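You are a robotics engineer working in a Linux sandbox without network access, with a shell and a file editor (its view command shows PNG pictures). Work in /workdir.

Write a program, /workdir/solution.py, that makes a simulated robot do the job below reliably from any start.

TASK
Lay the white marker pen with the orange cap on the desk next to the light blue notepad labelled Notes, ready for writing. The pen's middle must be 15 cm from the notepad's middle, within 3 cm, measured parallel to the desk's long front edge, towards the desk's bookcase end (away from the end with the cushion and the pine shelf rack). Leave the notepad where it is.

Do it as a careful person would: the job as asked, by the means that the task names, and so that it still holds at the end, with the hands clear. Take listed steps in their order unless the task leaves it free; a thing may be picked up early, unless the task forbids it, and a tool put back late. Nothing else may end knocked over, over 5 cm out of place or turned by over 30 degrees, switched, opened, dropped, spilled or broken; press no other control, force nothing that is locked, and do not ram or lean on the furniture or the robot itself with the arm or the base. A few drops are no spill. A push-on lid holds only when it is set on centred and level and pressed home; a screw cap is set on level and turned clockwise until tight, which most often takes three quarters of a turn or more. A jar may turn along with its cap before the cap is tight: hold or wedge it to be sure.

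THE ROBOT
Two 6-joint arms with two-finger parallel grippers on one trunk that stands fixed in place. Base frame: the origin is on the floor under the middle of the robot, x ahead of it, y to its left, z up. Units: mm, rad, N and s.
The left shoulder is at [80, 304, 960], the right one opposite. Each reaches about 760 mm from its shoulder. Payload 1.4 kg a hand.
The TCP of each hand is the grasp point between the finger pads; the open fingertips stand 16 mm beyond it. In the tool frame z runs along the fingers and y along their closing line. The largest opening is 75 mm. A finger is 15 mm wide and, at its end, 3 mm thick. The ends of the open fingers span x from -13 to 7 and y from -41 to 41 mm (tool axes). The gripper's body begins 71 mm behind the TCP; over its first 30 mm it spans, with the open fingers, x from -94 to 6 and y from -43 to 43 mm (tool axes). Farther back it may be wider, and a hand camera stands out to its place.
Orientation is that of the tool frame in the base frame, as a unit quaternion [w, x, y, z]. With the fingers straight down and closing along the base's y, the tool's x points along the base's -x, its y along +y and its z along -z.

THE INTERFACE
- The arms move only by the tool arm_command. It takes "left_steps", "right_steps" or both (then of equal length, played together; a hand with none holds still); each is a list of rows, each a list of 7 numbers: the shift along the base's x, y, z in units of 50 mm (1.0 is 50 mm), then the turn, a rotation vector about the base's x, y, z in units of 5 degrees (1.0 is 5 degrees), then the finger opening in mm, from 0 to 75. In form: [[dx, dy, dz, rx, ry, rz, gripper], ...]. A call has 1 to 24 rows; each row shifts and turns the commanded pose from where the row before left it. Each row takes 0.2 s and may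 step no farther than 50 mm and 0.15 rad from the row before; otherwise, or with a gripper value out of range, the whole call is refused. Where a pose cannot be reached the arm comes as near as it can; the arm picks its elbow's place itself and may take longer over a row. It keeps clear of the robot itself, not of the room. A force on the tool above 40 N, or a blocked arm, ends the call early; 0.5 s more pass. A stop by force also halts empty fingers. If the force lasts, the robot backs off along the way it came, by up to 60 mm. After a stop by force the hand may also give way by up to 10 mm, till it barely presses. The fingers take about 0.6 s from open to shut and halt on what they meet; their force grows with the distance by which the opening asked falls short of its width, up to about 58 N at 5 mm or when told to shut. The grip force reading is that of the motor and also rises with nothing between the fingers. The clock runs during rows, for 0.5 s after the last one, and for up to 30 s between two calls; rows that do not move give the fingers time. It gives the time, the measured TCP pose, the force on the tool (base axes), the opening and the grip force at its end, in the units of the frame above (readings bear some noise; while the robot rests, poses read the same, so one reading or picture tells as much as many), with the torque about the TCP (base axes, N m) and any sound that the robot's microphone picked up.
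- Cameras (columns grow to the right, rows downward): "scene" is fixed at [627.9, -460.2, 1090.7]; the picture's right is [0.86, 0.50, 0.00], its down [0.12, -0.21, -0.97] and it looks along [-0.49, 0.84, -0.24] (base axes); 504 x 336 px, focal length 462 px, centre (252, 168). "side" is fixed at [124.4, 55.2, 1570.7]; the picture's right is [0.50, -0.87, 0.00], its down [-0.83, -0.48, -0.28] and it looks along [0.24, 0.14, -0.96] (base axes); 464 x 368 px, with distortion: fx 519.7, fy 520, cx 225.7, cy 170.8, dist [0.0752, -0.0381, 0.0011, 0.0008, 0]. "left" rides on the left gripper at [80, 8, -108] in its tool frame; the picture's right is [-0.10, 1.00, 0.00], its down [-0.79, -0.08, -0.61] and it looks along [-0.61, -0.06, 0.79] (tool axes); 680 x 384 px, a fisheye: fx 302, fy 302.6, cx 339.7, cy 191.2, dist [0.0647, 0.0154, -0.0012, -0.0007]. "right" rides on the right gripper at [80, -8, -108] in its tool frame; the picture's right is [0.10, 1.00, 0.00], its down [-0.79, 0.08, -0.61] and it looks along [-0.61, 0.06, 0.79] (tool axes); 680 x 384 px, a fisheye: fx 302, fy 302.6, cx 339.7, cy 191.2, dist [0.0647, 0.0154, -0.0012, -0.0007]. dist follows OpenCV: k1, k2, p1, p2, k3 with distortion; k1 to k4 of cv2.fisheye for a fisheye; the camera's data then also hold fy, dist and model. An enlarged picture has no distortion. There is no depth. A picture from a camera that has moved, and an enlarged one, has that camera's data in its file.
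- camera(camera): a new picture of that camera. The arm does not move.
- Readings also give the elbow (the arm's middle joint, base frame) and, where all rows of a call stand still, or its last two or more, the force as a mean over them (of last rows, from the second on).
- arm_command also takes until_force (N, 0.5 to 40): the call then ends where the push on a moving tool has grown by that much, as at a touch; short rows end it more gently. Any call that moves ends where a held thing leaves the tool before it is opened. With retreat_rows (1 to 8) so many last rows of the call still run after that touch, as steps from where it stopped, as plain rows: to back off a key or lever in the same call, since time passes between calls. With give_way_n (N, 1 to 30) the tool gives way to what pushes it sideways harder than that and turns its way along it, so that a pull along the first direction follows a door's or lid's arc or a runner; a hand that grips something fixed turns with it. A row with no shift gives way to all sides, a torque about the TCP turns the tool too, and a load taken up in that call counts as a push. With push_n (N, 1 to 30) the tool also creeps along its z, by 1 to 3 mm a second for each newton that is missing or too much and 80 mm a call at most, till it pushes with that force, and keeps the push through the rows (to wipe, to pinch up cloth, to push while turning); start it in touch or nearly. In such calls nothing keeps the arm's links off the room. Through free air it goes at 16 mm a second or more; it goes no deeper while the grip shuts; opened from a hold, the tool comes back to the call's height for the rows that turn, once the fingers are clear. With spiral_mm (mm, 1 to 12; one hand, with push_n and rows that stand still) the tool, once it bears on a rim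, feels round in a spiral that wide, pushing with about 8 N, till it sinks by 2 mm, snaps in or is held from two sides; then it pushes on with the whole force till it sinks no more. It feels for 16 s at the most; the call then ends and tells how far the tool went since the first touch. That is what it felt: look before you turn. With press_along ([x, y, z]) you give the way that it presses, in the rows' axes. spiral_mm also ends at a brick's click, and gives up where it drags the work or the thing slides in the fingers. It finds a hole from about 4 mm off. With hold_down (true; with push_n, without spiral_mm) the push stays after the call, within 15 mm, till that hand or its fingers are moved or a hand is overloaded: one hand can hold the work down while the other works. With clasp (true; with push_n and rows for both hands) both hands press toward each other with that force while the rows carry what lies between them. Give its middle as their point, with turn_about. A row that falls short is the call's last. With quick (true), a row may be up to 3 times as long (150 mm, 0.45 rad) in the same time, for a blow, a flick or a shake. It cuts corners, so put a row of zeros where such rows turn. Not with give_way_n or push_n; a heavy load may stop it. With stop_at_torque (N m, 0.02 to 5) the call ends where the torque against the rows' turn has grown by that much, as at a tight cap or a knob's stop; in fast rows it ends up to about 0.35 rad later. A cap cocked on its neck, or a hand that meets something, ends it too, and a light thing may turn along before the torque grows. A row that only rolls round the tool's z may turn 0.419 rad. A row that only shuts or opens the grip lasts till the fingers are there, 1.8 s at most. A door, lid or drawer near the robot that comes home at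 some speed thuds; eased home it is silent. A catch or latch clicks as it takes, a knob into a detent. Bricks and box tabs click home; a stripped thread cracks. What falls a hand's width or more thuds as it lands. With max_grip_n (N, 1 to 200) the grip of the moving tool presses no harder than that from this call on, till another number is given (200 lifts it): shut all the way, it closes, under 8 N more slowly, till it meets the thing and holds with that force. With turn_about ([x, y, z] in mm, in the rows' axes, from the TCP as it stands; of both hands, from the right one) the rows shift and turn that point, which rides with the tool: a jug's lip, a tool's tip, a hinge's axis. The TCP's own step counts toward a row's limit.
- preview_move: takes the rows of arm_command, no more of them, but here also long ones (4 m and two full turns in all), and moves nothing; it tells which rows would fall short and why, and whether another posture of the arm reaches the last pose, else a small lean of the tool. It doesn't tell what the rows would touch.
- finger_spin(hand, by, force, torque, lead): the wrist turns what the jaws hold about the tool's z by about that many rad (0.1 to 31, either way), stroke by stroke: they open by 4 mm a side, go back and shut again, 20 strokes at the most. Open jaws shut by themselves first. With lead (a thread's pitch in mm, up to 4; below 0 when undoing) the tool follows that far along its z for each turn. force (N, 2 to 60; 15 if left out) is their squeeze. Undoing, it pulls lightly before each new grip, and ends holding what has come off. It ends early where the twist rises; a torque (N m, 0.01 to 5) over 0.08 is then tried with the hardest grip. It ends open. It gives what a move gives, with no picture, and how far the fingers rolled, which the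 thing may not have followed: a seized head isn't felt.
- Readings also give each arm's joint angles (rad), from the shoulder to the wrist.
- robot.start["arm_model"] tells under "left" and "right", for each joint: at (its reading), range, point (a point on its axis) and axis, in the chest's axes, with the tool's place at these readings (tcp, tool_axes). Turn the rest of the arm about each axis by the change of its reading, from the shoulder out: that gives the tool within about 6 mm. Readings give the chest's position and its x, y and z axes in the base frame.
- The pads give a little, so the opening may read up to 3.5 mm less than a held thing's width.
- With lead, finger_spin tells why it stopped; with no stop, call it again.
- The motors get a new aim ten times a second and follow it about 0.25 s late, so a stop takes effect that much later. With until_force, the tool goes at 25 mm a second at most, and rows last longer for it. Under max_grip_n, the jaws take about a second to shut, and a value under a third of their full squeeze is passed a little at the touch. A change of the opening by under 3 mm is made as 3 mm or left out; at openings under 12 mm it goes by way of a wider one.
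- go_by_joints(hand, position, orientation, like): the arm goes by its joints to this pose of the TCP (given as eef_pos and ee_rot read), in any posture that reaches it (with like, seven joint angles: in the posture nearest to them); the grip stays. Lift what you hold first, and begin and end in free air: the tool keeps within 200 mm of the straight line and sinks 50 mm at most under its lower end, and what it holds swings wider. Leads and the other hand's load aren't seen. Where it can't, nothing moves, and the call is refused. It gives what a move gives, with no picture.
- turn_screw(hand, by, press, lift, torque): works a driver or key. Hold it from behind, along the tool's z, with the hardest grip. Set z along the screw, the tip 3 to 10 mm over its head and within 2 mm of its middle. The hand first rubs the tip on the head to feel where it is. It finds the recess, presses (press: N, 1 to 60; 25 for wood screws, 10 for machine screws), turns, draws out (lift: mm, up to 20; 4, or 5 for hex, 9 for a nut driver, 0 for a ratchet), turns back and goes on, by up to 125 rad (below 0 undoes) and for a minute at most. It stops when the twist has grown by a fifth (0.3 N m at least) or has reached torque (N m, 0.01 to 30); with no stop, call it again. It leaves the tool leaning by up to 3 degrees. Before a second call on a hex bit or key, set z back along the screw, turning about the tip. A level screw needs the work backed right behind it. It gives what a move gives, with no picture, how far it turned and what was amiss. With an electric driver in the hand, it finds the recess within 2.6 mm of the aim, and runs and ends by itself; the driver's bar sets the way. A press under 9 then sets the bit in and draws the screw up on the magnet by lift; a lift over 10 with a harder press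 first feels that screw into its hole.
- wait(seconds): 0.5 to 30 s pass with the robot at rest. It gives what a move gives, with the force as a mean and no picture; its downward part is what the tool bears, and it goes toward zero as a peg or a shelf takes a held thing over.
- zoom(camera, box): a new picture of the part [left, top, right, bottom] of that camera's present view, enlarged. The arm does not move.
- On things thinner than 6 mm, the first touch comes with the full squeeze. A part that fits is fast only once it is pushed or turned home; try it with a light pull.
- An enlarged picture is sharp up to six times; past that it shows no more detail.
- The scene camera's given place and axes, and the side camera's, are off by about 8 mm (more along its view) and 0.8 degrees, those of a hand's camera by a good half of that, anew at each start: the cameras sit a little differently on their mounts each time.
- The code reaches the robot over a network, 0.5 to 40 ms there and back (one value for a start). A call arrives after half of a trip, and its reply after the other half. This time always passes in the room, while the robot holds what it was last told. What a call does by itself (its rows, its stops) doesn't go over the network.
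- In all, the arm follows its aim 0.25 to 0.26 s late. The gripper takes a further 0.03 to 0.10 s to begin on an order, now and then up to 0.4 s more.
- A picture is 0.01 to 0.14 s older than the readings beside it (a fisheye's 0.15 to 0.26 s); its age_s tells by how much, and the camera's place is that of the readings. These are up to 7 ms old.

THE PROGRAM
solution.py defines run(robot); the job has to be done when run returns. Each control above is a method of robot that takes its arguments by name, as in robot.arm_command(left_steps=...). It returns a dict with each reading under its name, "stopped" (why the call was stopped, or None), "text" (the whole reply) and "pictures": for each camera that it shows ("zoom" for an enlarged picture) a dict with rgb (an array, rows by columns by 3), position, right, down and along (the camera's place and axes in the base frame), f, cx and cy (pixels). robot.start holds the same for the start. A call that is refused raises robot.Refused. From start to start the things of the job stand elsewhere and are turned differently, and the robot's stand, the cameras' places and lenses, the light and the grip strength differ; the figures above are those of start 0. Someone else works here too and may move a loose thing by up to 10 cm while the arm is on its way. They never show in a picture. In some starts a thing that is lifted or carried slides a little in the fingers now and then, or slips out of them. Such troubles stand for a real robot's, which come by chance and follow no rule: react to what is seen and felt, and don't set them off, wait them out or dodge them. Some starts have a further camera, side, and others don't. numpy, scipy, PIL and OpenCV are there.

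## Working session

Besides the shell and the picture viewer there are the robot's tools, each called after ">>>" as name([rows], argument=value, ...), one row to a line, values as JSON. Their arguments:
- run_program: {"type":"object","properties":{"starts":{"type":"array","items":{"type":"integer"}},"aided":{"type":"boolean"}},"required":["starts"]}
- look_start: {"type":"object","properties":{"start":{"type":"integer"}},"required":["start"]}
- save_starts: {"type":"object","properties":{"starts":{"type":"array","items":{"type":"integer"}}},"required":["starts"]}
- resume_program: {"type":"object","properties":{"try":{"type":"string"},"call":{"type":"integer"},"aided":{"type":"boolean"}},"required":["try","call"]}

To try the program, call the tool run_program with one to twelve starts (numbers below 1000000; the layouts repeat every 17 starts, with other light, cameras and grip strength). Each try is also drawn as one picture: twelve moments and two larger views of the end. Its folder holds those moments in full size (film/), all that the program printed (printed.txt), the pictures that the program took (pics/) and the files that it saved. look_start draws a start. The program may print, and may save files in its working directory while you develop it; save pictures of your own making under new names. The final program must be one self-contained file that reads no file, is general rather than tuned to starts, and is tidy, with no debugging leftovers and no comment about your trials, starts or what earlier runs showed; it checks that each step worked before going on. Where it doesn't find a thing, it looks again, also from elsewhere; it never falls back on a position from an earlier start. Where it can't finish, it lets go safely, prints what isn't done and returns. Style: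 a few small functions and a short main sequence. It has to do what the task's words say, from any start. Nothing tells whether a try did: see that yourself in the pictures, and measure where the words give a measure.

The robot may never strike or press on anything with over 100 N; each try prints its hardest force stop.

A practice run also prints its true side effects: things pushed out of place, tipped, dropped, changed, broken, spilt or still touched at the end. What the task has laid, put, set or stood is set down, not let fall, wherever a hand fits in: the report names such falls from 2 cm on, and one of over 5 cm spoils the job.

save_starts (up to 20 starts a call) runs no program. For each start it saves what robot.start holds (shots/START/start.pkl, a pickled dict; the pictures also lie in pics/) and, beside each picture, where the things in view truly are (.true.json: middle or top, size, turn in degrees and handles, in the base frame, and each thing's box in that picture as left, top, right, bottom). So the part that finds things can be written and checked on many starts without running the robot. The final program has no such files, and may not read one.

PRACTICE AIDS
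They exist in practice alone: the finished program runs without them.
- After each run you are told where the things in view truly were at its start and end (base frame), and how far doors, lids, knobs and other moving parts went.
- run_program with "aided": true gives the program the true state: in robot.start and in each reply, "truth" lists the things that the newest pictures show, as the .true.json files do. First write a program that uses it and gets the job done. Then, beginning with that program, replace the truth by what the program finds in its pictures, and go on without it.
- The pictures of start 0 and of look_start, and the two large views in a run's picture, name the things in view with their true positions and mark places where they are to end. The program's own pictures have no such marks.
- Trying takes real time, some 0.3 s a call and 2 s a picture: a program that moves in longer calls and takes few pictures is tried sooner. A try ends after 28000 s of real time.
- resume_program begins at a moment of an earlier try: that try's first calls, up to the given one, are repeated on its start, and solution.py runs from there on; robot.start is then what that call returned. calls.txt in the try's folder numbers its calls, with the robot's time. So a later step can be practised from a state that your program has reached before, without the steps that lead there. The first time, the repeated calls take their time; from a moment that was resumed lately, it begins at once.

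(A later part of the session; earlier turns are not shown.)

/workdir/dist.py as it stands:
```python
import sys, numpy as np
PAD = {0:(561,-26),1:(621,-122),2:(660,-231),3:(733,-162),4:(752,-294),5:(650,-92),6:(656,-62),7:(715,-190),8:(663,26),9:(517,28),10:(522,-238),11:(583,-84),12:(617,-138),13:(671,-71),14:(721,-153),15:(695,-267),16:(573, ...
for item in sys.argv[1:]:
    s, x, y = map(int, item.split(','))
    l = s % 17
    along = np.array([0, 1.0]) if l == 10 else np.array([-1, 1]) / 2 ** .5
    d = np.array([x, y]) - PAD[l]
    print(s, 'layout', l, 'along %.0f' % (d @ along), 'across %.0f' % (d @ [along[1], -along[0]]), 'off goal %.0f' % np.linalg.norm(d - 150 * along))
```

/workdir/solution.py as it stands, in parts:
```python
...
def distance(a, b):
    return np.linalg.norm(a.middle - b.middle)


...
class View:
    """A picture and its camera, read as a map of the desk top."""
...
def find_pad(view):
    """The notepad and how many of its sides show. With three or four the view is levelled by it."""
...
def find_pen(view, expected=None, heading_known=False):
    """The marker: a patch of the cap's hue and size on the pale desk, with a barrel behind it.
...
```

View /workdir/runs/019_start105/film.png

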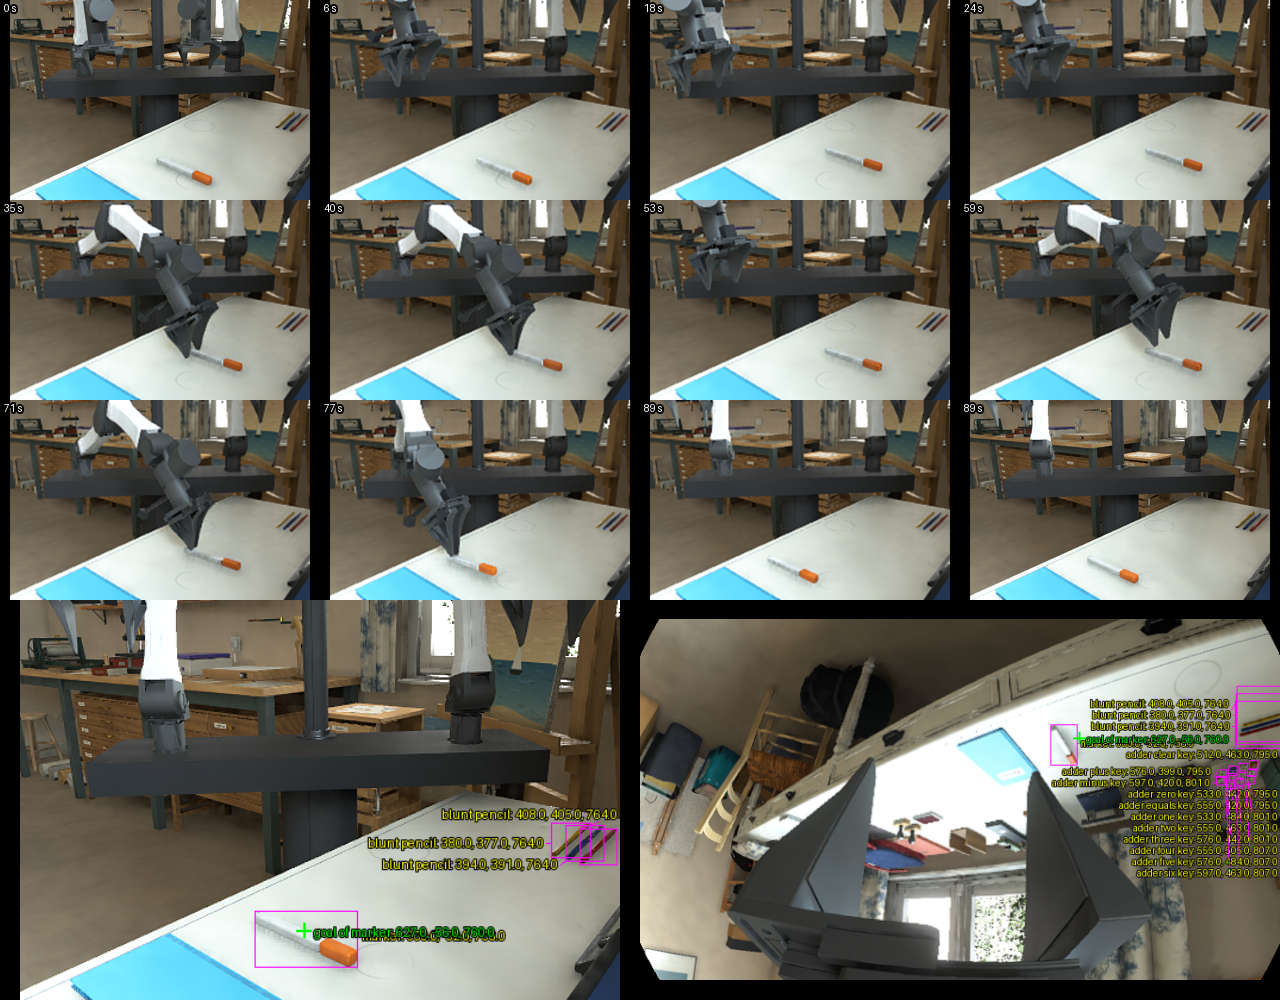

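```bash
cd /workdir && mkdir -p view && python - <<'EOF'
from PIL import Image
d='runs/019_start105/pics/'
ims=[Image.open(d+n+'_right.png') for n in ('034','043','067','076','084','053')]
W,H=ims[0].size
o=Image.new('RGB',(2*W,3*H))
for i,im in enumerate(ims): o.paste(im,((i%2)*W,(i//2)*H))
o.save('view/a.png')
EOF
cat runs/019_start105/pics/043_right.json | head -c 900; echo; cat runs/019_start105/pics/076_right.json | head -c 900
```

```text
{"position": [485.1, -42.7, 825.2], "right": [-0.7591, 0.6488, -0.0531], "down": [0.1549, 0.2593, 0.9533], "along": [0.6323, 0.7155, -0.2973], "f": 302.0, "cx": 339.7, "cy": 191.2, "fy": 302.6, "dist": [0.0647, 0.0154, -0.0012, -0.0007], "model": "fisheye", "age_s": 0.187}
{"position": [485.0, -43.4, 815.1], "right": [-0.755, 0.6532, -0.0571], "down": [0.1041, 0.2054, 0.9732], "along": [0.6474, 0.7288, -0.2231], "f": 302.0, "cx": 339.7, "cy": 191.2, "fy": 302.6, "dist": [0.0647, 0.0154, -0.0012, -0.0007], "model": "fisheye", "age_s": 0.201}
```

View /workdir/view/a.png

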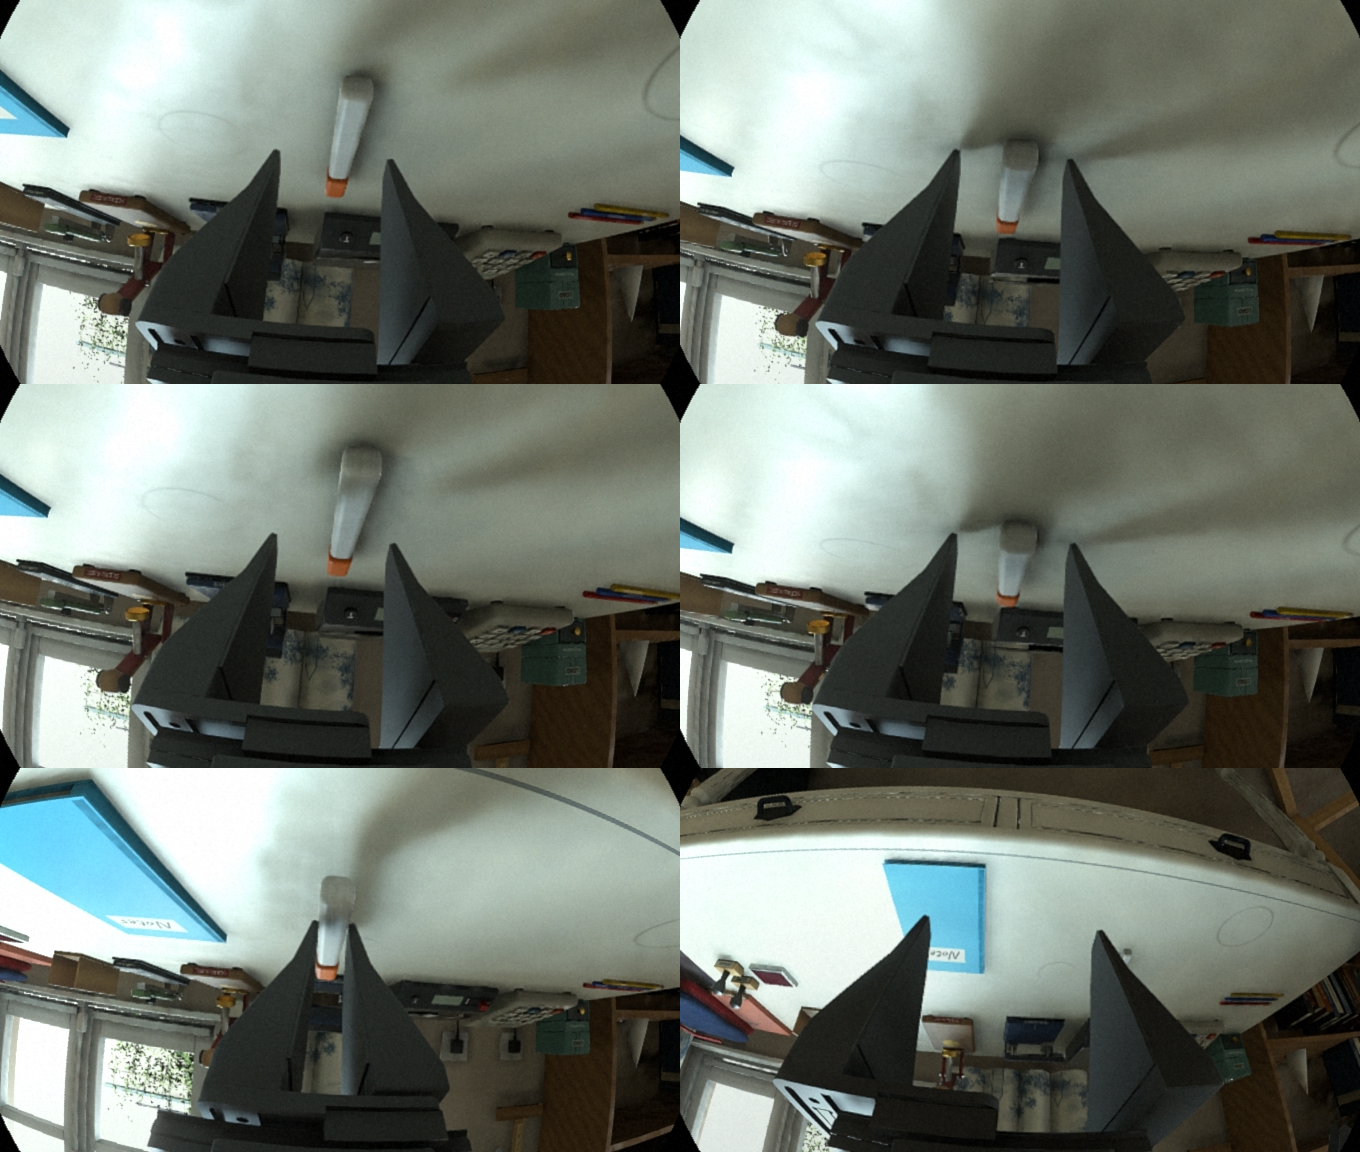

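>>> run_program(starts=[111,112,113,114,115,116,117,118])

```text
start 111: the program ran to its end; ended at 61 s after 56 calls; force stops 0; side effects: none; picture: runs/020_start111/film.png
truly, at the start (base frame, mm): marker middle [308.0, 167.0, 768.0], turned -45.0 degrees; white desk wing top [742.0, 35.0, 760.0], turned -45.0 degrees; blunt pencil middle [344.0, 342.0, 764.0], turned 46.0 degrees; blunt pencil middle [359.0, 356.0, 764.0], turned 46.0 degrees; blunt pencil middle [373.0, 370.0, 764.0], turned 45.0 degrees; adder clear key middle [477.0, 427.0, 795.0], slid to -0.0 (shut 0.0, open 3.0); adder zero key middle [498.0, 406.0, 795.0], slid to -0.0 (shut 0.0, open 3.0); adder equals key middle [519.0, 385.0, 795.0], slid to -0.0 (shut 0.0, open 3.0); adder one key middle [498.0, 449.0, 801.0], slid to -0.0 (shut 0.0, open 3.0); jotter middle [517.0, 28.0, 764.0], turned -45.0 degrees; adder two key middle [519.0, 427.0, 801.0], slid to -0.0 (shut 0.0, open 3.0); adder plus key middle [541.0, 364.0, 795.0], slid to -0.0 (shut 0.0, open 3.0); adder three key middle [541.0, 406.0, 801.0], slid to -0.0 (shut 0.0, open 3.0); adder four key middle [519.0, 470.0, 807.0], slid to -0.0 (shut 0.0, open 3.0); adder five key middle [541.0, 449.0, 807.0], slid to -0.0 (shut 0.0, open 3.0); adder minus key middle [562.0, 385.0, 801.0], slid to -0.0 (shut 0.0, open 3.0)
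truly, at the end (base frame, mm): marker middle [419.0, 124.0, 768.0], turned -47.0 degrees; white desk wing top [742.0, 35.0, 760.0], turned -45.0 degrees; blunt pencil middle [344.0, 342.0, 764.0], turned 46.0 degrees; blunt pencil middle [359.0, 356.0, 764.0], turned 46.0 degrees; blunt pencil middle [373.0, 370.0, 764.0], turned 45.0 degrees; adder clear key middle [477.0, 427.0, 795.0], slid to -0.0 (shut 0.0, open 3.0); adder zero key middle [498.0, 406.0, 795.0], slid to -0.0 (shut 0.0, open 3.0); adder one key middle [498.0, 449.0, 801.0], slid to -0.0 (shut 0.0, open 3.0); adder equals key middle [519.0, 385.0, 795.0], slid to -0.0 (shut 0.0, open 3.0); adder two key middle [519.0, 427.0, 801.0], slid to -0.0 (shut 0.0, open 3.0); adder plus key middle [541.0, 364.0, 795.0], slid to -0.0 (shut 0.0, open 3.0); adder three key middle [541.0, 406.0, 801.0], slid to -0.0 (shut 0.0, open 3.0); adder four key middle [519.0, 470.0, 807.0], slid to -0.0 (shut 0.0, open 3.0); adder five key middle [541.0, 449.0, 807.0], slid to -0.0 (shut 0.0, open 3.0); adder minus key middle [562.0, 385.0, 801.0], slid to -0.0 (shut 0.0, open 3.0); adder six key middle [562.0, 427.0, 807.0], slid to -0.0 (shut 0.0, open 3.0)
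truly, parts that move: adder clear key slides from 0 (shut) to 3 (open) mm: -0 at the start, -0 to -0 on the way, -0 at the end; adder zero key slides from 0 (shut) to 3 (open) mm: -0 at the start, -0 to -0 on the way, -0 at the end; adder equals key slides from 0 (shut) to 3 (open) mm: -0 at the start, -0 to -0 on the way, -0 at the end; adder one key slides from 0 (shut) to 3 (open) mm: -0 at the start, -0 to -0 on the way, -0 at the end; adder two key slides from 0 (shut) to 3 (open) mm: -0 at the start, -0 to -0 on the way, -0 at the end; adder plus key slides from 0 (shut) to 3 (open) mm: -0 at the start, -0 to -0 on the way, -0 at the end; adder three key slides from 0 (shut) to 3 (open) mm: -0 at the start, -0 to -0 on the way, -0 at the end; adder four key slides from 0 (shut) to 3 (open) mm: -0 at the start, -0 to -0 on the way, -0 at the end
A step failed: the pen was not under the hand.
The pen lies beside the notepad.

start 112: the program ran to its end; ended at 38 s after 40 calls; force stops 0; side effects: none; picture: runs/020_start112/film.png
truly, at the start (base frame, mm): marker middle [410.0, 66.0, 768.0], turned -90.0 degrees; white desk wing top [650.0, 0.0, 760.0], turned -90.0 degrees; jotter middle [522.0, -238.0, 764.0], turned -90.0 degrees; blunt pencil middle [585.0, 498.0, 764.0], turned 1.0 degrees; desk card drawer middle [541.0, -386.0, 650.0], slid to 0.0 (shut 0.0, open 360.0); blunt pencil middle [605.0, 498.0, 764.0], turned 1.0 degrees; blunt pencil middle [625.0, 498.0, 764.0], turned 0.0 degrees
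truly, at the end (base frame, mm): marker middle [528.0, -75.0, 768.0], turned -89.0 degrees; white desk wing top [650.0, 0.0, 760.0], turned -90.0 degrees; jotter middle [522.0, -238.0, 764.0], turned -90.0 degrees; blunt pencil middle [585.0, 498.0, 764.0], turned 1.0 degrees; blunt pencil middle [605.0, 498.0, 764.0], turned 1.0 degrees
truly, parts that move: desk card drawer slides from 0 (shut) to 360 (open) mm: 0 at the start, 0 to 0 on the way, 0 at the end; desk stamp drawer slides from 0 (shut) to 360 (open) mm: 0 at the start, 0 to 0 on the way, 0 at the end; tare key slides from 0 (shut) to 3 (open) mm: -0 at the start, -0 to -0 on the way, -0 at the end; letter scale switch slides from 0 (shut) to 14 (open) mm: 0 at the start, 0 to 0 on the way, 0 at the end; hole punch lever turns from 0 (shut) to 20 (open) degrees: -0 at the start, -0 to -0 on the way, -0 at the end; adder plus key slides from 0 (shut) to 3 (open) mm: -0 at the start, -0 to -0 on the way, -0 at the end; seal embosser lever turns from 0 (shut) to 20 (open) degrees: -0 at the start, -0 to -0 on the way, -0 at the end; desk stapler lever turns from 0 (shut) to 7 (open) degrees: -0 at the start, -0 to -0 on the way, -0 at the end
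The pen lies beside the notepad.

start 113: the program ran to its end; ended at 92 s after 92 calls; force stops 0; side effects: none; picture: runs/020_start113/film.png
truly, at the start (base frame, mm): marker middle [462.0, 233.0, 768.0], turned -45.0 degrees; white desk wing top [742.0, 36.0, 760.0], turned -45.0 degrees; blunt pencil middle [344.0, 342.0, 764.0], turned 46.0 degrees; blunt pencil middle [358.0, 356.0, 764.0], turned 46.0 degrees; blunt pencil middle [373.0, 370.0, 764.0], turned 46.0 degrees; jotter middle [583.0, -84.0, 764.0], turned -45.0 degrees; adder zero key middle [498.0, 406.0, 795.0], slid to -0.0 (shut 0.0, open 3.0); adder clear key middle [477.0, 428.0, 795.0], slid to -0.0 (shut 0.0, open 3.0); adder equals key middle [519.0, 385.0, 795.0], slid to -0.0 (shut 0.0, open 3.0); adder plus key middle [540.0, 364.0, 795.0], slid to -0.0 (shut 0.0, open 3.0); adder two key middle [519.0, 428.0, 801.0], slid to -0.0 (shut 0.0, open 3.0); adder one key middle [498.0, 449.0, 801.0], slid to -0.0 (shut 0.0, open 3.0); adder three key middle [540.0, 406.0, 801.0], slid to -0.0 (shut 0.0, open 3.0); letter scale switch middle [592.0, 286.0, 793.0], slid to 0.0 (shut 0.0, open 14.0); adder minus key middle [562.0, 385.0, 801.0], slid to -0.0 (shut 0.0, open 3.0); adder five key middle [540.0, 449.0, 807.0], slid to -0.0 (shut 0.0, open 3.0)
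truly, at the end (base frame, mm): marker middle [483.0, 24.0, 768.0], turned -45.0 degrees; white desk wing top [742.0, 36.0, 760.0], turned -45.0 degrees; blunt pencil middle [344.0, 342.0, 764.0], turned 46.0 degrees; blunt pencil middle [358.0, 356.0, 764.0], turned 46.0 degrees; blunt pencil middle [373.0, 370.0, 764.0], turned 46.0 degrees; adder clear key middle [477.0, 428.0, 795.0], slid to -0.0 (shut 0.0, open 3.0); adder zero key middle [498.0, 406.0, 795.0], slid to -0.0 (shut 0.0, open 3.0); adder equals key middle [519.0, 385.0, 795.0], slid to -0.0 (shut 0.0, open 3.0); adder one key middle [498.0, 449.0, 801.0], slid to -0.0 (shut 0.0, open 3.0); adder two key middle [519.0, 428.0, 801.0], slid to -0.0 (shut 0.0, open 3.0); adder plus key middle [540.0, 364.0, 795.0], slid to -0.0 (shut 0.0, open 3.0); adder three key middle [540.0, 406.0, 801.0], slid to -0.0 (shut 0.0, open 3.0); adder four key middle [519.0, 470.0, 807.0], slid to -0.0 (shut 0.0, open 3.0); adder five key middle [540.0, 449.0, 807.0], slid to -0.0 (shut 0.0, open 3.0); adder minus key middle [562.0, 385.0, 801.0], slid to -0.0 (shut 0.0, open 3.0); adder six key middle [562.0, 428.0, 807.0], slid to -0.0 (shut 0.0, open 3.0)
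truly, parts that move: adder zero key slides from 0 (shut) to 3 (open) mm: -0 at the start, -0 to -0 on the way, -0 at the end; adder clear key slides from 0 (shut) to 3 (open) mm: -0 at the start, -0 to -0 on the way, -0 at the end; adder equals key slides from 0 (shut) to 3 (open) mm: -0 at the start, -0 to -0 on the way, -0 at the end; adder plus key slides from 0 (shut) to 3 (open) mm: -0 at the start, -0 to -0 on the way, -0 at the end; adder two key slides from 0 (shut) to 3 (open) mm: -0 at the start, -0 to -0 on the way, -0 at the end; adder one key slides from 0 (shut) to 3 (open) mm: -0 at the start, -0 to -0 on the way, -0 at the end; adder three key slides from 0 (shut) to 3 (open) mm: -0 at the start, -0 to -0 on the way, -0 at the end; letter scale switch slides from 0 (shut) to 14 (open) mm: 0 at the start, 0 to 0 on the way, 0 at the end
The pen lies beside the notepad.

start 114: the program ran to its end; ended at 39 s after 39 calls; force stops 0; side effects: none; picture: runs/020_start114/film.png
truly, at the start (base frame, mm): marker middle [540.0, -3.0, 768.0], turned -45.0 degrees; white desk wing top [742.0, 36.0, 760.0], turned -45.0 degrees; blunt pencil middle [344.0, 342.0, 764.0], turned 46.0 degrees; blunt pencil middle [358.0, 356.0, 764.0], turned 46.0 degrees; blunt pencil middle [373.0, 370.0, 764.0], turned 46.0 degrees; desk stamp drawer middle [477.0, 146.0, 650.0], slid to 0.0 (shut 0.0, open 360.0); letter scale switch middle [592.0, 286.0, 793.0], slid to 0.0 (shut 0.0, open 14.0); adder plus key middle [540.0, 364.0, 795.0], slid to -0.0 (shut 0.0, open 3.0); adder equals key middle [519.0, 385.0, 795.0], slid to -0.0 (shut 0.0, open 3.0); jotter middle [617.0, -138.0, 764.0], turned -45.0 degrees; adder zero key middle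 [498.0, 406.0, 795.0], slid to -0.0 (shut 0.0, open 3.0); adder clear key middle [477.0, 428.0, 795.0], slid to -0.0 (shut 0.0, open 3.0); adder minus key middle [562.0, 385.0, 801.0], slid to -0.0 (shut 0.0, open 3.0); adder three key middle [540.0, 406.0, 801.0], slid to -0.0 (shut 0.0, open 3.0); tare key middle [677.0, 204.0, 789.0], slid to -0.0 (shut 0.0, open 3.0); adder two key middle [519.0, 428.0, 801.0], slid to -0.0 (shut 0.0, open 3.0)
truly, at the end (base frame, mm): marker middle [515.0, -28.0, 768.0], turned -45.0 degrees; white desk wing top [742.0, 36.0, 760.0], turned -45.0 degrees; blunt pencil middle [344.0, 342.0, 764.0], turned 46.0 degrees; blunt pencil middle [358.0, 356.0, 764.0], turned 46.0 degrees; blunt pencil middle [373.0, 370.0, 764.0], turned 46.0 degrees; adder clear key middle [477.0, 428.0, 795.0], slid to -0.0 (shut 0.0, open 3.0); adder zero key middle [498.0, 406.0, 795.0], slid to -0.0 (shut 0.0, open 3.0); adder equals key middle [519.0, 385.0, 795.0], slid to -0.0 (shut 0.0, open 3.0); adder one key middle [498.0, 449.0, 801.0], slid to -0.0 (shut 0.0, open 3.0); adder two key middle [519.0, 428.0, 801.0], slid to -0.0 (shut 0.0, open 3.0); adder plus key middle [540.0, 364.0, 795.0], slid to -0.0 (shut 0.0, open 3.0); adder three key middle [540.0, 406.0, 801.0], slid to -0.0 (shut 0.0, open 3.0); adder four key middle [519.0, 470.0, 807.0], slid to -0.0 (shut 0.0, open 3.0); adder five key middle [540.0, 449.0, 807.0], slid to -0.0 (shut 0.0, open 3.0); adder minus key middle [562.0, 385.0, 801.0], slid to -0.0 (shut 0.0, open 3.0); adder six key middle [562.0, 428.0, 807.0], slid to -0.0 (shut 0.0, open 3.0)
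truly, parts that move: desk stamp drawer slides from 0 (shut) to 360 (open) mm: 0 at the start, 0 to 0 on the way, 0 at the end; letter scale switch slides from 0 (shut) to 14 (open) mm: 0 at the start, 0 to 0 on the way, 0 at the end; adder plus key slides from 0 (shut) to 3 (open) mm: -0 at the start, -0 to -0 on the way, -0 at the end; adder equals key slides from 0 (shut) to 3 (open) mm: -0 at the start, -0 to -0 on the way, -0 at the end; adder zero key slides from 0 (shut) to 3 (open) mm: -0 at the start, -0 to -0 on the way, -0 at the end; adder clear key slides from 0 (shut) to 3 (open) mm: -0 at the start, -0 to -0 on the way, -0 at the end; adder minus key slides from 0 (shut) to 3 (open) mm: -0 at the start, -0 to -0 on the way, -0 at the end; adder three key slides from 0 (shut) to 3 (open) mm: -0 at the start, -0 to -0 on the way, -0 at the end
The pen lies beside the notepad.

start 115: the program ran to its end; ended at 55 s after 56 calls; force stops 0; side effects: none; picture: runs/020_start115/film.png
truly, at the start (base frame, mm): marker middle [436.0, 49.0, 768.0], turned -45.0 degrees; white desk wing top [707.0, 71.0, 760.0], turned -45.0 degrees; blunt pencil middle [309.0, 377.0, 764.0], turned 46.0 degrees; jotter middle [671.0, -71.0, 764.0], turned -45.0 degrees; blunt pencil middle [323.0, 391.0, 764.0], turned 46.0 degrees; blunt pencil middle [337.0, 405.0, 764.0], turned 45.0 degrees; letter scale switch middle [557.0, 321.0, 793.0], slid to 0.0 (shut 0.0, open 14.0); desk stamp drawer middle [442.0, 182.0, 650.0], slid to 0.0 (shut 0.0, open 360.0); adder plus key middle [505.0, 399.0, 795.0], slid to -0.0 (shut 0.0, open 3.0); adder equals key middle [484.0, 420.0, 795.0], slid to -0.0 (shut 0.0, open 3.0); adder zero key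 middle [463.0, 442.0, 795.0], slid to -0.0 (shut 0.0, open 3.0); adder clear key middle [442.0, 463.0, 795.0], slid to -0.0 (shut 0.0, open 3.0); tare key middle [642.0, 239.0, 789.0], slid to -0.0 (shut 0.0, open 3.0); adder minus key middle [526.0, 420.0, 801.0], slid to -0.0 (shut 0.0, open 3.0); adder three key middle [505.0, 442.0, 801.0], slid to -0.0 (shut 0.0, open 3.0); adder two key middle [484.0, 463.0, 801.0], slid to -0.0 (shut 0.0, open 3.0)
truly, at the end (base frame, mm): marker middle [567.0, 37.0, 768.0], turned -45.0 degrees; white desk wing top [707.0, 71.0, 760.0], turned -45.0 degrees; blunt pencil middle [309.0, 377.0, 764.0], turned 46.0 degrees; blunt pencil middle [323.0, 391.0, 764.0], turned 46.0 degrees; blunt pencil middle [337.0, 405.0, 764.0], turned 45.0 degrees; adder clear key middle [442.0, 463.0, 795.0], slid to -0.0 (shut 0.0, open 3.0); adder zero key middle [463.0, 442.0, 795.0], slid to -0.0 (shut 0.0, open 3.0); adder equals key middle [484.0, 420.0, 795.0], slid to -0.0 (shut 0.0, open 3.0); adder plus key middle [505.0, 399.0, 795.0], slid to -0.0 (shut 0.0, open 3.0); adder one key middle [463.0, 484.0, 801.0], slid to -0.0 (shut 0.0, open 3.0); adder two key middle [484.0, 463.0, 801.0], slid to -0.0 (shut 0.0, open 3.0); adder three key middle [505.0, 442.0, 801.0], slid to -0.0 (shut 0.0, open 3.0); adder minus key middle [526.0, 420.0, 801.0], slid to -0.0 (shut 0.0, open 3.0); adder four key middle [484.0, 505.0, 807.0], slid to -0.0 (shut 0.0, open 3.0); adder five key middle [505.0, 484.0, 807.0], slid to -0.0 (shut 0.0, open 3.0); adder six key middle [526.0, 463.0, 807.0], slid to -0.0 (shut 0.0, open 3.0)
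truly, parts that move: letter scale switch slides from 0 (shut) to 14 (open) mm: 0 at the start, 0 to 0 on the way, 0 at the end; desk stamp drawer slides from 0 (shut) to 360 (open) mm: 0 at the start, 0 to 0 on the way, 0 at the end; adder plus key slides from 0 (shut) to 3 (open) mm: -0 at the start, -0 to -0 on the way, -0 at the end; adder equals key slides from 0 (shut) to 3 (open) mm: -0 at the start, -0 to -0 on the way, -0 at the end; adder zero key slides from 0 (shut) to 3 (open) mm: -0 at the start, -0 to -0 on the way, -0 at the end; adder clear key slides from 0 (shut) to 3 (open) mm: -0 at the start, -0 to -0 on the way, -0 at the end; tare key slides from 0 (shut) to 3 (open) mm: -0 at the start, -0 to -0 on the way, -0 at the end; adder minus key slides from 0 (shut) to 3 (open) mm: -0 at the start, -0 to -0 on the way, -0 at the end
A step failed: the pen was not under the hand.
The pen lies beside the notepad.

start 116: the program ran to its end; ended at 54 s after 50 calls; force stops 0; side effects: none; picture: runs/020_start116/film.png
truly, at the start (base frame, mm): marker middle [460.0, 16.0, 768.0], turned -45.0 degrees; white desk wing top [742.0, 36.0, 760.0], turned -45.0 degrees; blunt pencil middle [344.0, 342.0, 764.0], turned 46.0 degrees; blunt pencil middle [358.0, 356.0, 764.0], turned 46.0 degrees; blunt pencil middle [373.0, 370.0, 764.0], turned 46.0 degrees; letter scale switch middle [592.0, 286.0, 793.0], slid to 0.0 (shut 0.0, open 14.0); adder plus key middle [540.0, 364.0, 795.0], slid to -0.0 (shut 0.0, open 3.0); adder equals key middle [519.0, 385.0, 795.0], slid to -0.0 (shut 0.0, open 3.0); desk stamp drawer middle [477.0, 146.0, 650.0], slid to 0.0 (shut 0.0, open 360.0); adder zero key middle [498.0, 406.0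, 795.0], slid to -0.0 (shut 0.0, open 3.0); adder clear key middle [477.0, 428.0, 795.0], slid to -0.0 (shut 0.0, open 3.0); adder minus key middle [562.0, 385.0, 801.0], slid to -0.0 (shut 0.0, open 3.0); adder three key middle [540.0, 406.0, 801.0], slid to -0.0 (shut 0.0, open 3.0); adder two key middle [519.0, 428.0, 801.0], slid to -0.0 (shut 0.0, open 3.0); adder one key middle [498.0, 449.0, 801.0], slid to -0.0 (shut 0.0, open 3.0); tare key middle [677.0, 204.0, 789.0], slid to -0.0 (shut 0.0, open 3.0)
truly, at the end (base frame, mm): marker middle [620.0, -42.0, 768.0], turned -45.0 degrees; white desk wing top [742.0, 36.0, 760.0], turned -45.0 degrees; blunt pencil middle [344.0, 342.0, 764.0], turned 46.0 degrees; blunt pencil middle [358.0, 356.0, 764.0], turned 46.0 degrees; blunt pencil middle [373.0, 370.0, 764.0], turned 46.0 degrees; adder clear key middle [477.0, 428.0, 795.0], slid to -0.0 (shut 0.0, open 3.0); adder zero key middle [498.0, 406.0, 795.0], slid to -0.0 (shut 0.0, open 3.0); adder one key middle [498.0, 449.0, 801.0], slid to -0.0 (shut 0.0, open 3.0); adder equals key middle [519.0, 385.0, 795.0], slid to -0.0 (shut 0.0, open 3.0); adder two key middle [519.0, 428.0, 801.0], slid to -0.0 (shut 0.0, open 3.0); adder plus key middle [540.0, 364.0, 795.0], slid to -0.0 (shut 0.0, open 3.0); adder three key middle [540.0, 406.0, 801.0], slid to -0.0 (shut 0.0, open 3.0); adder four key middle [519.0, 470.0, 807.0], slid to -0.0 (shut 0.0, open 3.0); adder five key middle [540.0, 449.0, 807.0], slid to -0.0 (shut 0.0, open 3.0); adder minus key middle [562.0, 385.0, 801.0], slid to -0.0 (shut 0.0, open 3.0); adder six key middle [562.0, 428.0, 807.0], slid to -0.0 (shut 0.0, open 3.0)
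truly, parts that move: letter scale switch slides from 0 (shut) to 14 (open) mm: 0 at the start, 0 to 0 on the way, 0 at the end; adder plus key slides from 0 (shut) to 3 (open) mm: -0 at the start, -0 to -0 on the way, -0 at the end; adder equals key slides from 0 (shut) to 3 (open) mm: -0 at the start, -0 to -0 on the way, -0 at the end; desk stamp drawer slides from 0 (shut) to 360 (open) mm: 0 at the start, 0 to 0 on the way, 0 at the end; adder zero key slides from 0 (shut) to 3 (open) mm: -0 at the start, -0 to -0 on the way, -0 at the end; adder clear key slides from 0 (shut) to 3 (open) mm: -0 at the start, -0 to -0 on the way, -0 at the end; adder minus key slides from 0 (shut) to 3 (open) mm: -0 at the start, -0 to -0 on the way, -0 at the end; adder three key slides from 0 (shut) to 3 (open) mm: -0 at the start, -0 to -0 on the way, -0 at the end
A step failed: the pen was not under the hand.
The pen lies beside the notepad.

start 117: the program ran to its end; ended at 46 s after 43 calls; force stops 0; side effects: none; picture: runs/020_start117/film.png
truly, at the start (base frame, mm): marker middle [621.0, -38.0, 768.0], turned -45.0 degrees; white desk wing top [742.0, 35.0, 760.0], turned -45.0 degrees; blunt pencil middle [344.0, 342.0, 764.0], turned 46.0 degrees; desk stamp drawer middle [477.0, 146.0, 650.0], slid to 0.0 (shut 0.0, open 360.0); blunt pencil middle [359.0, 356.0, 764.0], turned 46.0 degrees; blunt pencil middle [373.0, 370.0, 764.0], turned 45.0 degrees; letter scale switch middle [592.0, 285.0, 793.0], slid to 0.0 (shut 0.0, open 14.0); adder plus key middle [541.0, 364.0, 795.0], slid to -0.0 (shut 0.0, open 3.0); adder equals key middle [519.0, 385.0, 795.0], slid to -0.0 (shut 0.0, open 3.0); adder zero key middle [498.0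, 406.0, 795.0], slid to -0.0 (shut 0.0, open 3.0); tare key middle [678.0, 204.0, 789.0], slid to -0.0 (shut 0.0, open 3.0); adder clear key middle [477.0, 427.0, 795.0], slid to -0.0 (shut 0.0, open 3.0); adder minus key middle [562.0, 385.0, 801.0], slid to -0.0 (shut 0.0, open 3.0); adder three key middle [541.0, 406.0, 801.0], slid to -0.0 (shut 0.0, open 3.0); adder two key middle [519.0, 427.0, 801.0], slid to -0.0 (shut 0.0, open 3.0); adder one key middle [498.0, 449.0, 801.0], slid to -0.0 (shut 0.0, open 3.0)
truly, at the end (base frame, mm): marker middle [599.0, -158.0, 768.0], turned -45.0 degrees; white desk wing top [742.0, 35.0, 760.0], turned -45.0 degrees; blunt pencil middle [344.0, 342.0, 764.0], turned 46.0 degrees; blunt pencil middle [359.0, 356.0, 764.0], turned 46.0 degrees; blunt pencil middle [373.0, 370.0, 764.0], turned 45.0 degrees; adder clear key middle [477.0, 427.0, 795.0], slid to -0.0 (shut 0.0, open 3.0); adder zero key middle [498.0, 406.0, 795.0], slid to -0.0 (shut 0.0, open 3.0); adder one key middle [498.0, 449.0, 801.0], slid to -0.0 (shut 0.0, open 3.0); adder equals key middle [519.0, 385.0, 795.0], slid to -0.0 (shut 0.0, open 3.0); adder two key middle [519.0, 427.0, 801.0], slid to -0.0 (shut 0.0, open 3.0); adder plus key middle [541.0, 364.0, 795.0], slid to -0.0 (shut 0.0, open 3.0); adder three key middle [541.0, 406.0, 801.0], slid to -0.0 (shut 0.0, open 3.0); adder four key middle [519.0, 470.0, 807.0], slid to -0.0 (shut 0.0, open 3.0); adder five key middle [541.0, 449.0, 807.0], slid to -0.0 (shut 0.0, open 3.0); adder minus key middle [562.0, 385.0, 801.0], slid to -0.0 (shut 0.0, open 3.0); adder six key middle [562.0, 427.0, 807.0], slid to -0.0 (shut 0.0, open 3.0)
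truly, parts that move: desk stamp drawer slides from 0 (shut) to 360 (open) mm: 0 at the start, 0 to 0 on the way, 0 at the end; letter scale switch slides from 0 (shut) to 14 (open) mm: 0 at the start, 0 to 0 on the way, 0 at the end; adder plus key slides from 0 (shut) to 3 (open) mm: -0 at the start, -0 to -0 on the way, -0 at the end; adder equals key slides from 0 (shut) to 3 (open) mm: -0 at the start, -0 to -0 on the way, -0 at the end; adder zero key slides from 0 (shut) to 3 (open) mm: -0 at the start, -0 to -0 on the way, -0 at the end; tare key slides from 0 (shut) to 3 (open) mm: -0 at the start, -0 to -0 on the way, -0 at the end; adder clear key slides from 0 (shut) to 3 (open) mm: -0 at the start, -0 to -0 on the way, -0 at the end; adder minus key slides from 0 (shut) to 3 (open) mm: -0 at the start, -0 to -0 on the way, -0 at the end
The pen lies beside the notepad.

start 118: the program ran to its end; ended at 45 s after 42 calls; force stops 0; side effects: none; picture: runs/020_start118/film.png
truly, at the start (base frame, mm): marker middle [489.0, 131.0, 768.0], turned -45.0 degrees; white desk wing top [778.0, 71.0, 760.0], turned -45.0 degrees; blunt pencil middle [380.0, 377.0, 764.0], turned 46.0 degrees; blunt pencil middle [394.0, 391.0, 764.0], turned 46.0 degrees; blunt pencil middle [408.0, 405.0, 764.0], turned 46.0 degrees; adder zero key middle [533.0, 442.0, 795.0], slid to -0.0 (shut 0.0, open 3.0); adder clear key middle [512.0, 463.0, 795.0], slid to -0.0 (shut 0.0, open 3.0); adder equals key middle [554.0, 421.0, 795.0], slid to -0.0 (shut 0.0, open 3.0); adder plus key middle [576.0, 399.0, 795.0], slid to -0.0 (shut 0.0, open 3.0); letter scale switch middle [627.0, 321.0, 793.0], slid to 0.0 (shut 0.0, open 14.0); adder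 two key middle [554.0, 463.0, 801.0], slid to -0.0 (shut 0.0, open 3.0); adder one key middle [533.0, 484.0, 801.0], slid to -0.0 (shut 0.0, open 3.0); adder three key middle [576.0, 442.0, 801.0], slid to -0.0 (shut 0.0, open 3.0); adder minus key middle [597.0, 421.0, 801.0], slid to -0.0 (shut 0.0, open 3.0); jotter middle [573.0, -49.0, 764.0], turned -45.0 degrees; desk stamp drawer middle [512.0, 182.0, 650.0], slid to 0.0 (shut 0.0, open 360.0)
truly, at the end (base frame, mm): marker middle [468.0, 62.0, 768.0], turned -46.0 degrees; white desk wing top [778.0, 71.0, 760.0], turned -45.0 degrees; blunt pencil middle [380.0, 377.0, 764.0], turned 46.0 degrees; blunt pencil middle [394.0, 391.0, 764.0], turned 46.0 degrees; blunt pencil middle [408.0, 405.0, 764.0], turned 46.0 degrees; adder clear key middle [512.0, 463.0, 795.0], slid to -0.0 (shut 0.0, open 3.0); adder zero key middle [533.0, 442.0, 795.0], slid to -0.0 (shut 0.0, open 3.0); adder equals key middle [554.0, 421.0, 795.0], slid to -0.0 (shut 0.0, open 3.0); adder one key middle [533.0, 484.0, 801.0], slid to -0.0 (shut 0.0, open 3.0); adder two key middle [554.0, 463.0, 801.0], slid to -0.0 (shut 0.0, open 3.0); adder plus key middle [576.0, 399.0, 795.0], slid to -0.0 (shut 0.0, open 3.0); adder three key middle [576.0, 442.0, 801.0], slid to -0.0 (shut 0.0, open 3.0); adder four key middle [554.0, 505.0, 807.0], slid to -0.0 (shut 0.0, open 3.0); adder minus key middle [597.0, 421.0, 801.0], slid to -0.0 (shut 0.0, open 3.0); adder five key middle [576.0, 484.0, 807.0], slid to -0.0 (shut 0.0, open 3.0); adder six key middle [597.0, 463.0, 807.0], slid to -0.0 (shut 0.0, open 3.0)
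truly, parts that move: adder zero key slides from 0 (shut) to 3 (open) mm: -0 at the start, -0 to -0 on the way, -0 at the end; adder clear key slides from 0 (shut) to 3 (open) mm: -0 at the start, -0 to -0 on the way, -0 at the end; adder equals key slides from 0 (shut) to 3 (open) mm: -0 at the start, -0 to -0 on the way, -0 at the end; adder plus key slides from 0 (shut) to 3 (open) mm: -0 at the start, -0 to -0 on the way, -0 at the end; letter scale switch slides from 0 (shut) to 14 (open) mm: 0 at the start, 0 to 0 on the way, 0 at the end; adder two key slides from 0 (shut) to 3 (open) mm: -0 at the start, -0 to -0 on the way, -0 at the end; adder one key slides from 0 (shut) to 3 (open) mm: -0 at the start, -0 to -0 on the way, -0 at the end; adder three key slides from 0 (shut) to 3 (open) mm: -0 at the start, -0 to -0 on the way, -0 at the end
The pen lies beside the notepad.
```

```bash
cd /workdir && python dist.py 111,419,124 112,528,-75 113,483,24 114,515,-28 115,567,37 116,620,-42 117,599,-158 118,468,62
cat > endcheck.py <<'EOF'
import sys, glob, json, numpy as np
from PIL import Image, ImageDraw
import solution as S
from dist import PAD
tiles = []
for d in DIRS:
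    s = int(d.split('start')[-1])
    last = sorted(glob.glob(d + '/pics/*.png'))[-1]
    p = json.load(open(last[:-4] + '.json')); p['rgb'] = np.array(Image.open(last).convert('RGB'))
    v = S.View(p); pad, sides = S.find_pad(v); pen = S.find_pen(v)
    print(s, last.split('/')[-1], 'pad seen', pad.middle.round(), 'vs layout', PAD[s % 17], 'off %.0f' % np.linalg.norm(pad.middle - PAD[s % 17]), 'turn %.0f' % (np.degrees(pad.heading) % 180), 'pen-pad %.0f' % S.distance(pen, pad))
    im = Image.fromarray(p['rgb']).crop((170, 10, 510, 230)); ImageDraw.Draw(im).text((4, 4), str(s), fill=(255, 0, 0)); tiles.append(im)
o = Image.new('RGB', (340 * 4, 220 * ((len(tiles) + 3) // 4)))
for i, t in enumerate(tiles): o.paste(t, (i % 4 * 340, i // 4 * 220))
o.save('view/a.png')
EOF
sed -i 's/^for item in sys.argv\[1:\]:/for item in (sys.argv[1:] if __name__ == "__main__" else []):/' dist.py
sed -i 's/for d in DIRS:/for d in sys.argv[1:]:/' endcheck.py
python endcheck.py runs/019_* runs/020_*
```

```text
111 layout 9 along 137 across -1 off goal 13
112 layout 10 along 163 across 6 off goal 14
113 layout 11 along 147 across 6 off goal 6
114 layout 12 along 150 across 6 off goal 6
115 layout 13 along 150 across 3 off goal 3
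116 layout 14 along 150 across 7 off goal 7
117 layout 15 along 145 across 9 off goal 10
118 layout 16 along 153 across 4 off goal 5
102 053_right.png pad seen [560. -18.] vs layout (561, -26) off 8 turn 47 pen-pad 150
103 053_right.png pad seen [ 615. -115.] vs layout (621, -122) off 10 turn 46 pen-pad 155
104 123_right.png pad seen [ 664. -236.] vs layout (660, -231) off 6 turn 44 pen-pad 149
105 097_right.png pad seen [ 738. -180.] vs layout (733, -162) off 18 turn 42 pen-pad 146
106 090_right.png pad seen [ 754. -279.] vs layout (752, -294) off 15 turn 47 pen-pad 142
107 045_right.png pad seen [ 650. -102.] vs layout (650, -92) off 10 turn 43 pen-pad 145
108 049_right.png pad seen [669. -70.] vs layout (656, -62) off 15 turn 43 pen-pad 144
109 112_right.png pad seen [ 727. -195.] vs layout (715, -190) off 13 turn 43 pen-pad 146
110 055_right.png pad seen [656.  35.] vs layout (663, 26) off 11 turn 46 pen-pad 154
111 064_right.png pad seen [523.  17.] vs layout (517, 28) off 12 turn 42 pen-pad 137
112 045_right.png pad seen [ 528. -231.] vs layout (522, -238) off 9 turn 4 pen-pad 164
113 105_right.png pad seen [579. -89.] vs layout (583, -84) off 6 turn 42 pen-pad 146
114 044_right.png pad seen [ 611. -140.] vs layout (617, -138) off 6 turn 43 pen-pad 151
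115 064_right.png pad seen [681. -82.] vs layout (671, -71) off 15 turn 41 pen-pad 152
116 058_right.png pad seen [ 717. -160.] vs layout (721, -153) off 8 turn 45 pen-pad 150
117 049_right.png pad seen [ 706. -276.] vs layout (695, -267) off 14 turn 41 pen-pad 145
118 048_right.png pad seen [578. -60.] vs layout (573, -49) off 12 turn 44 pen-pad 150
```

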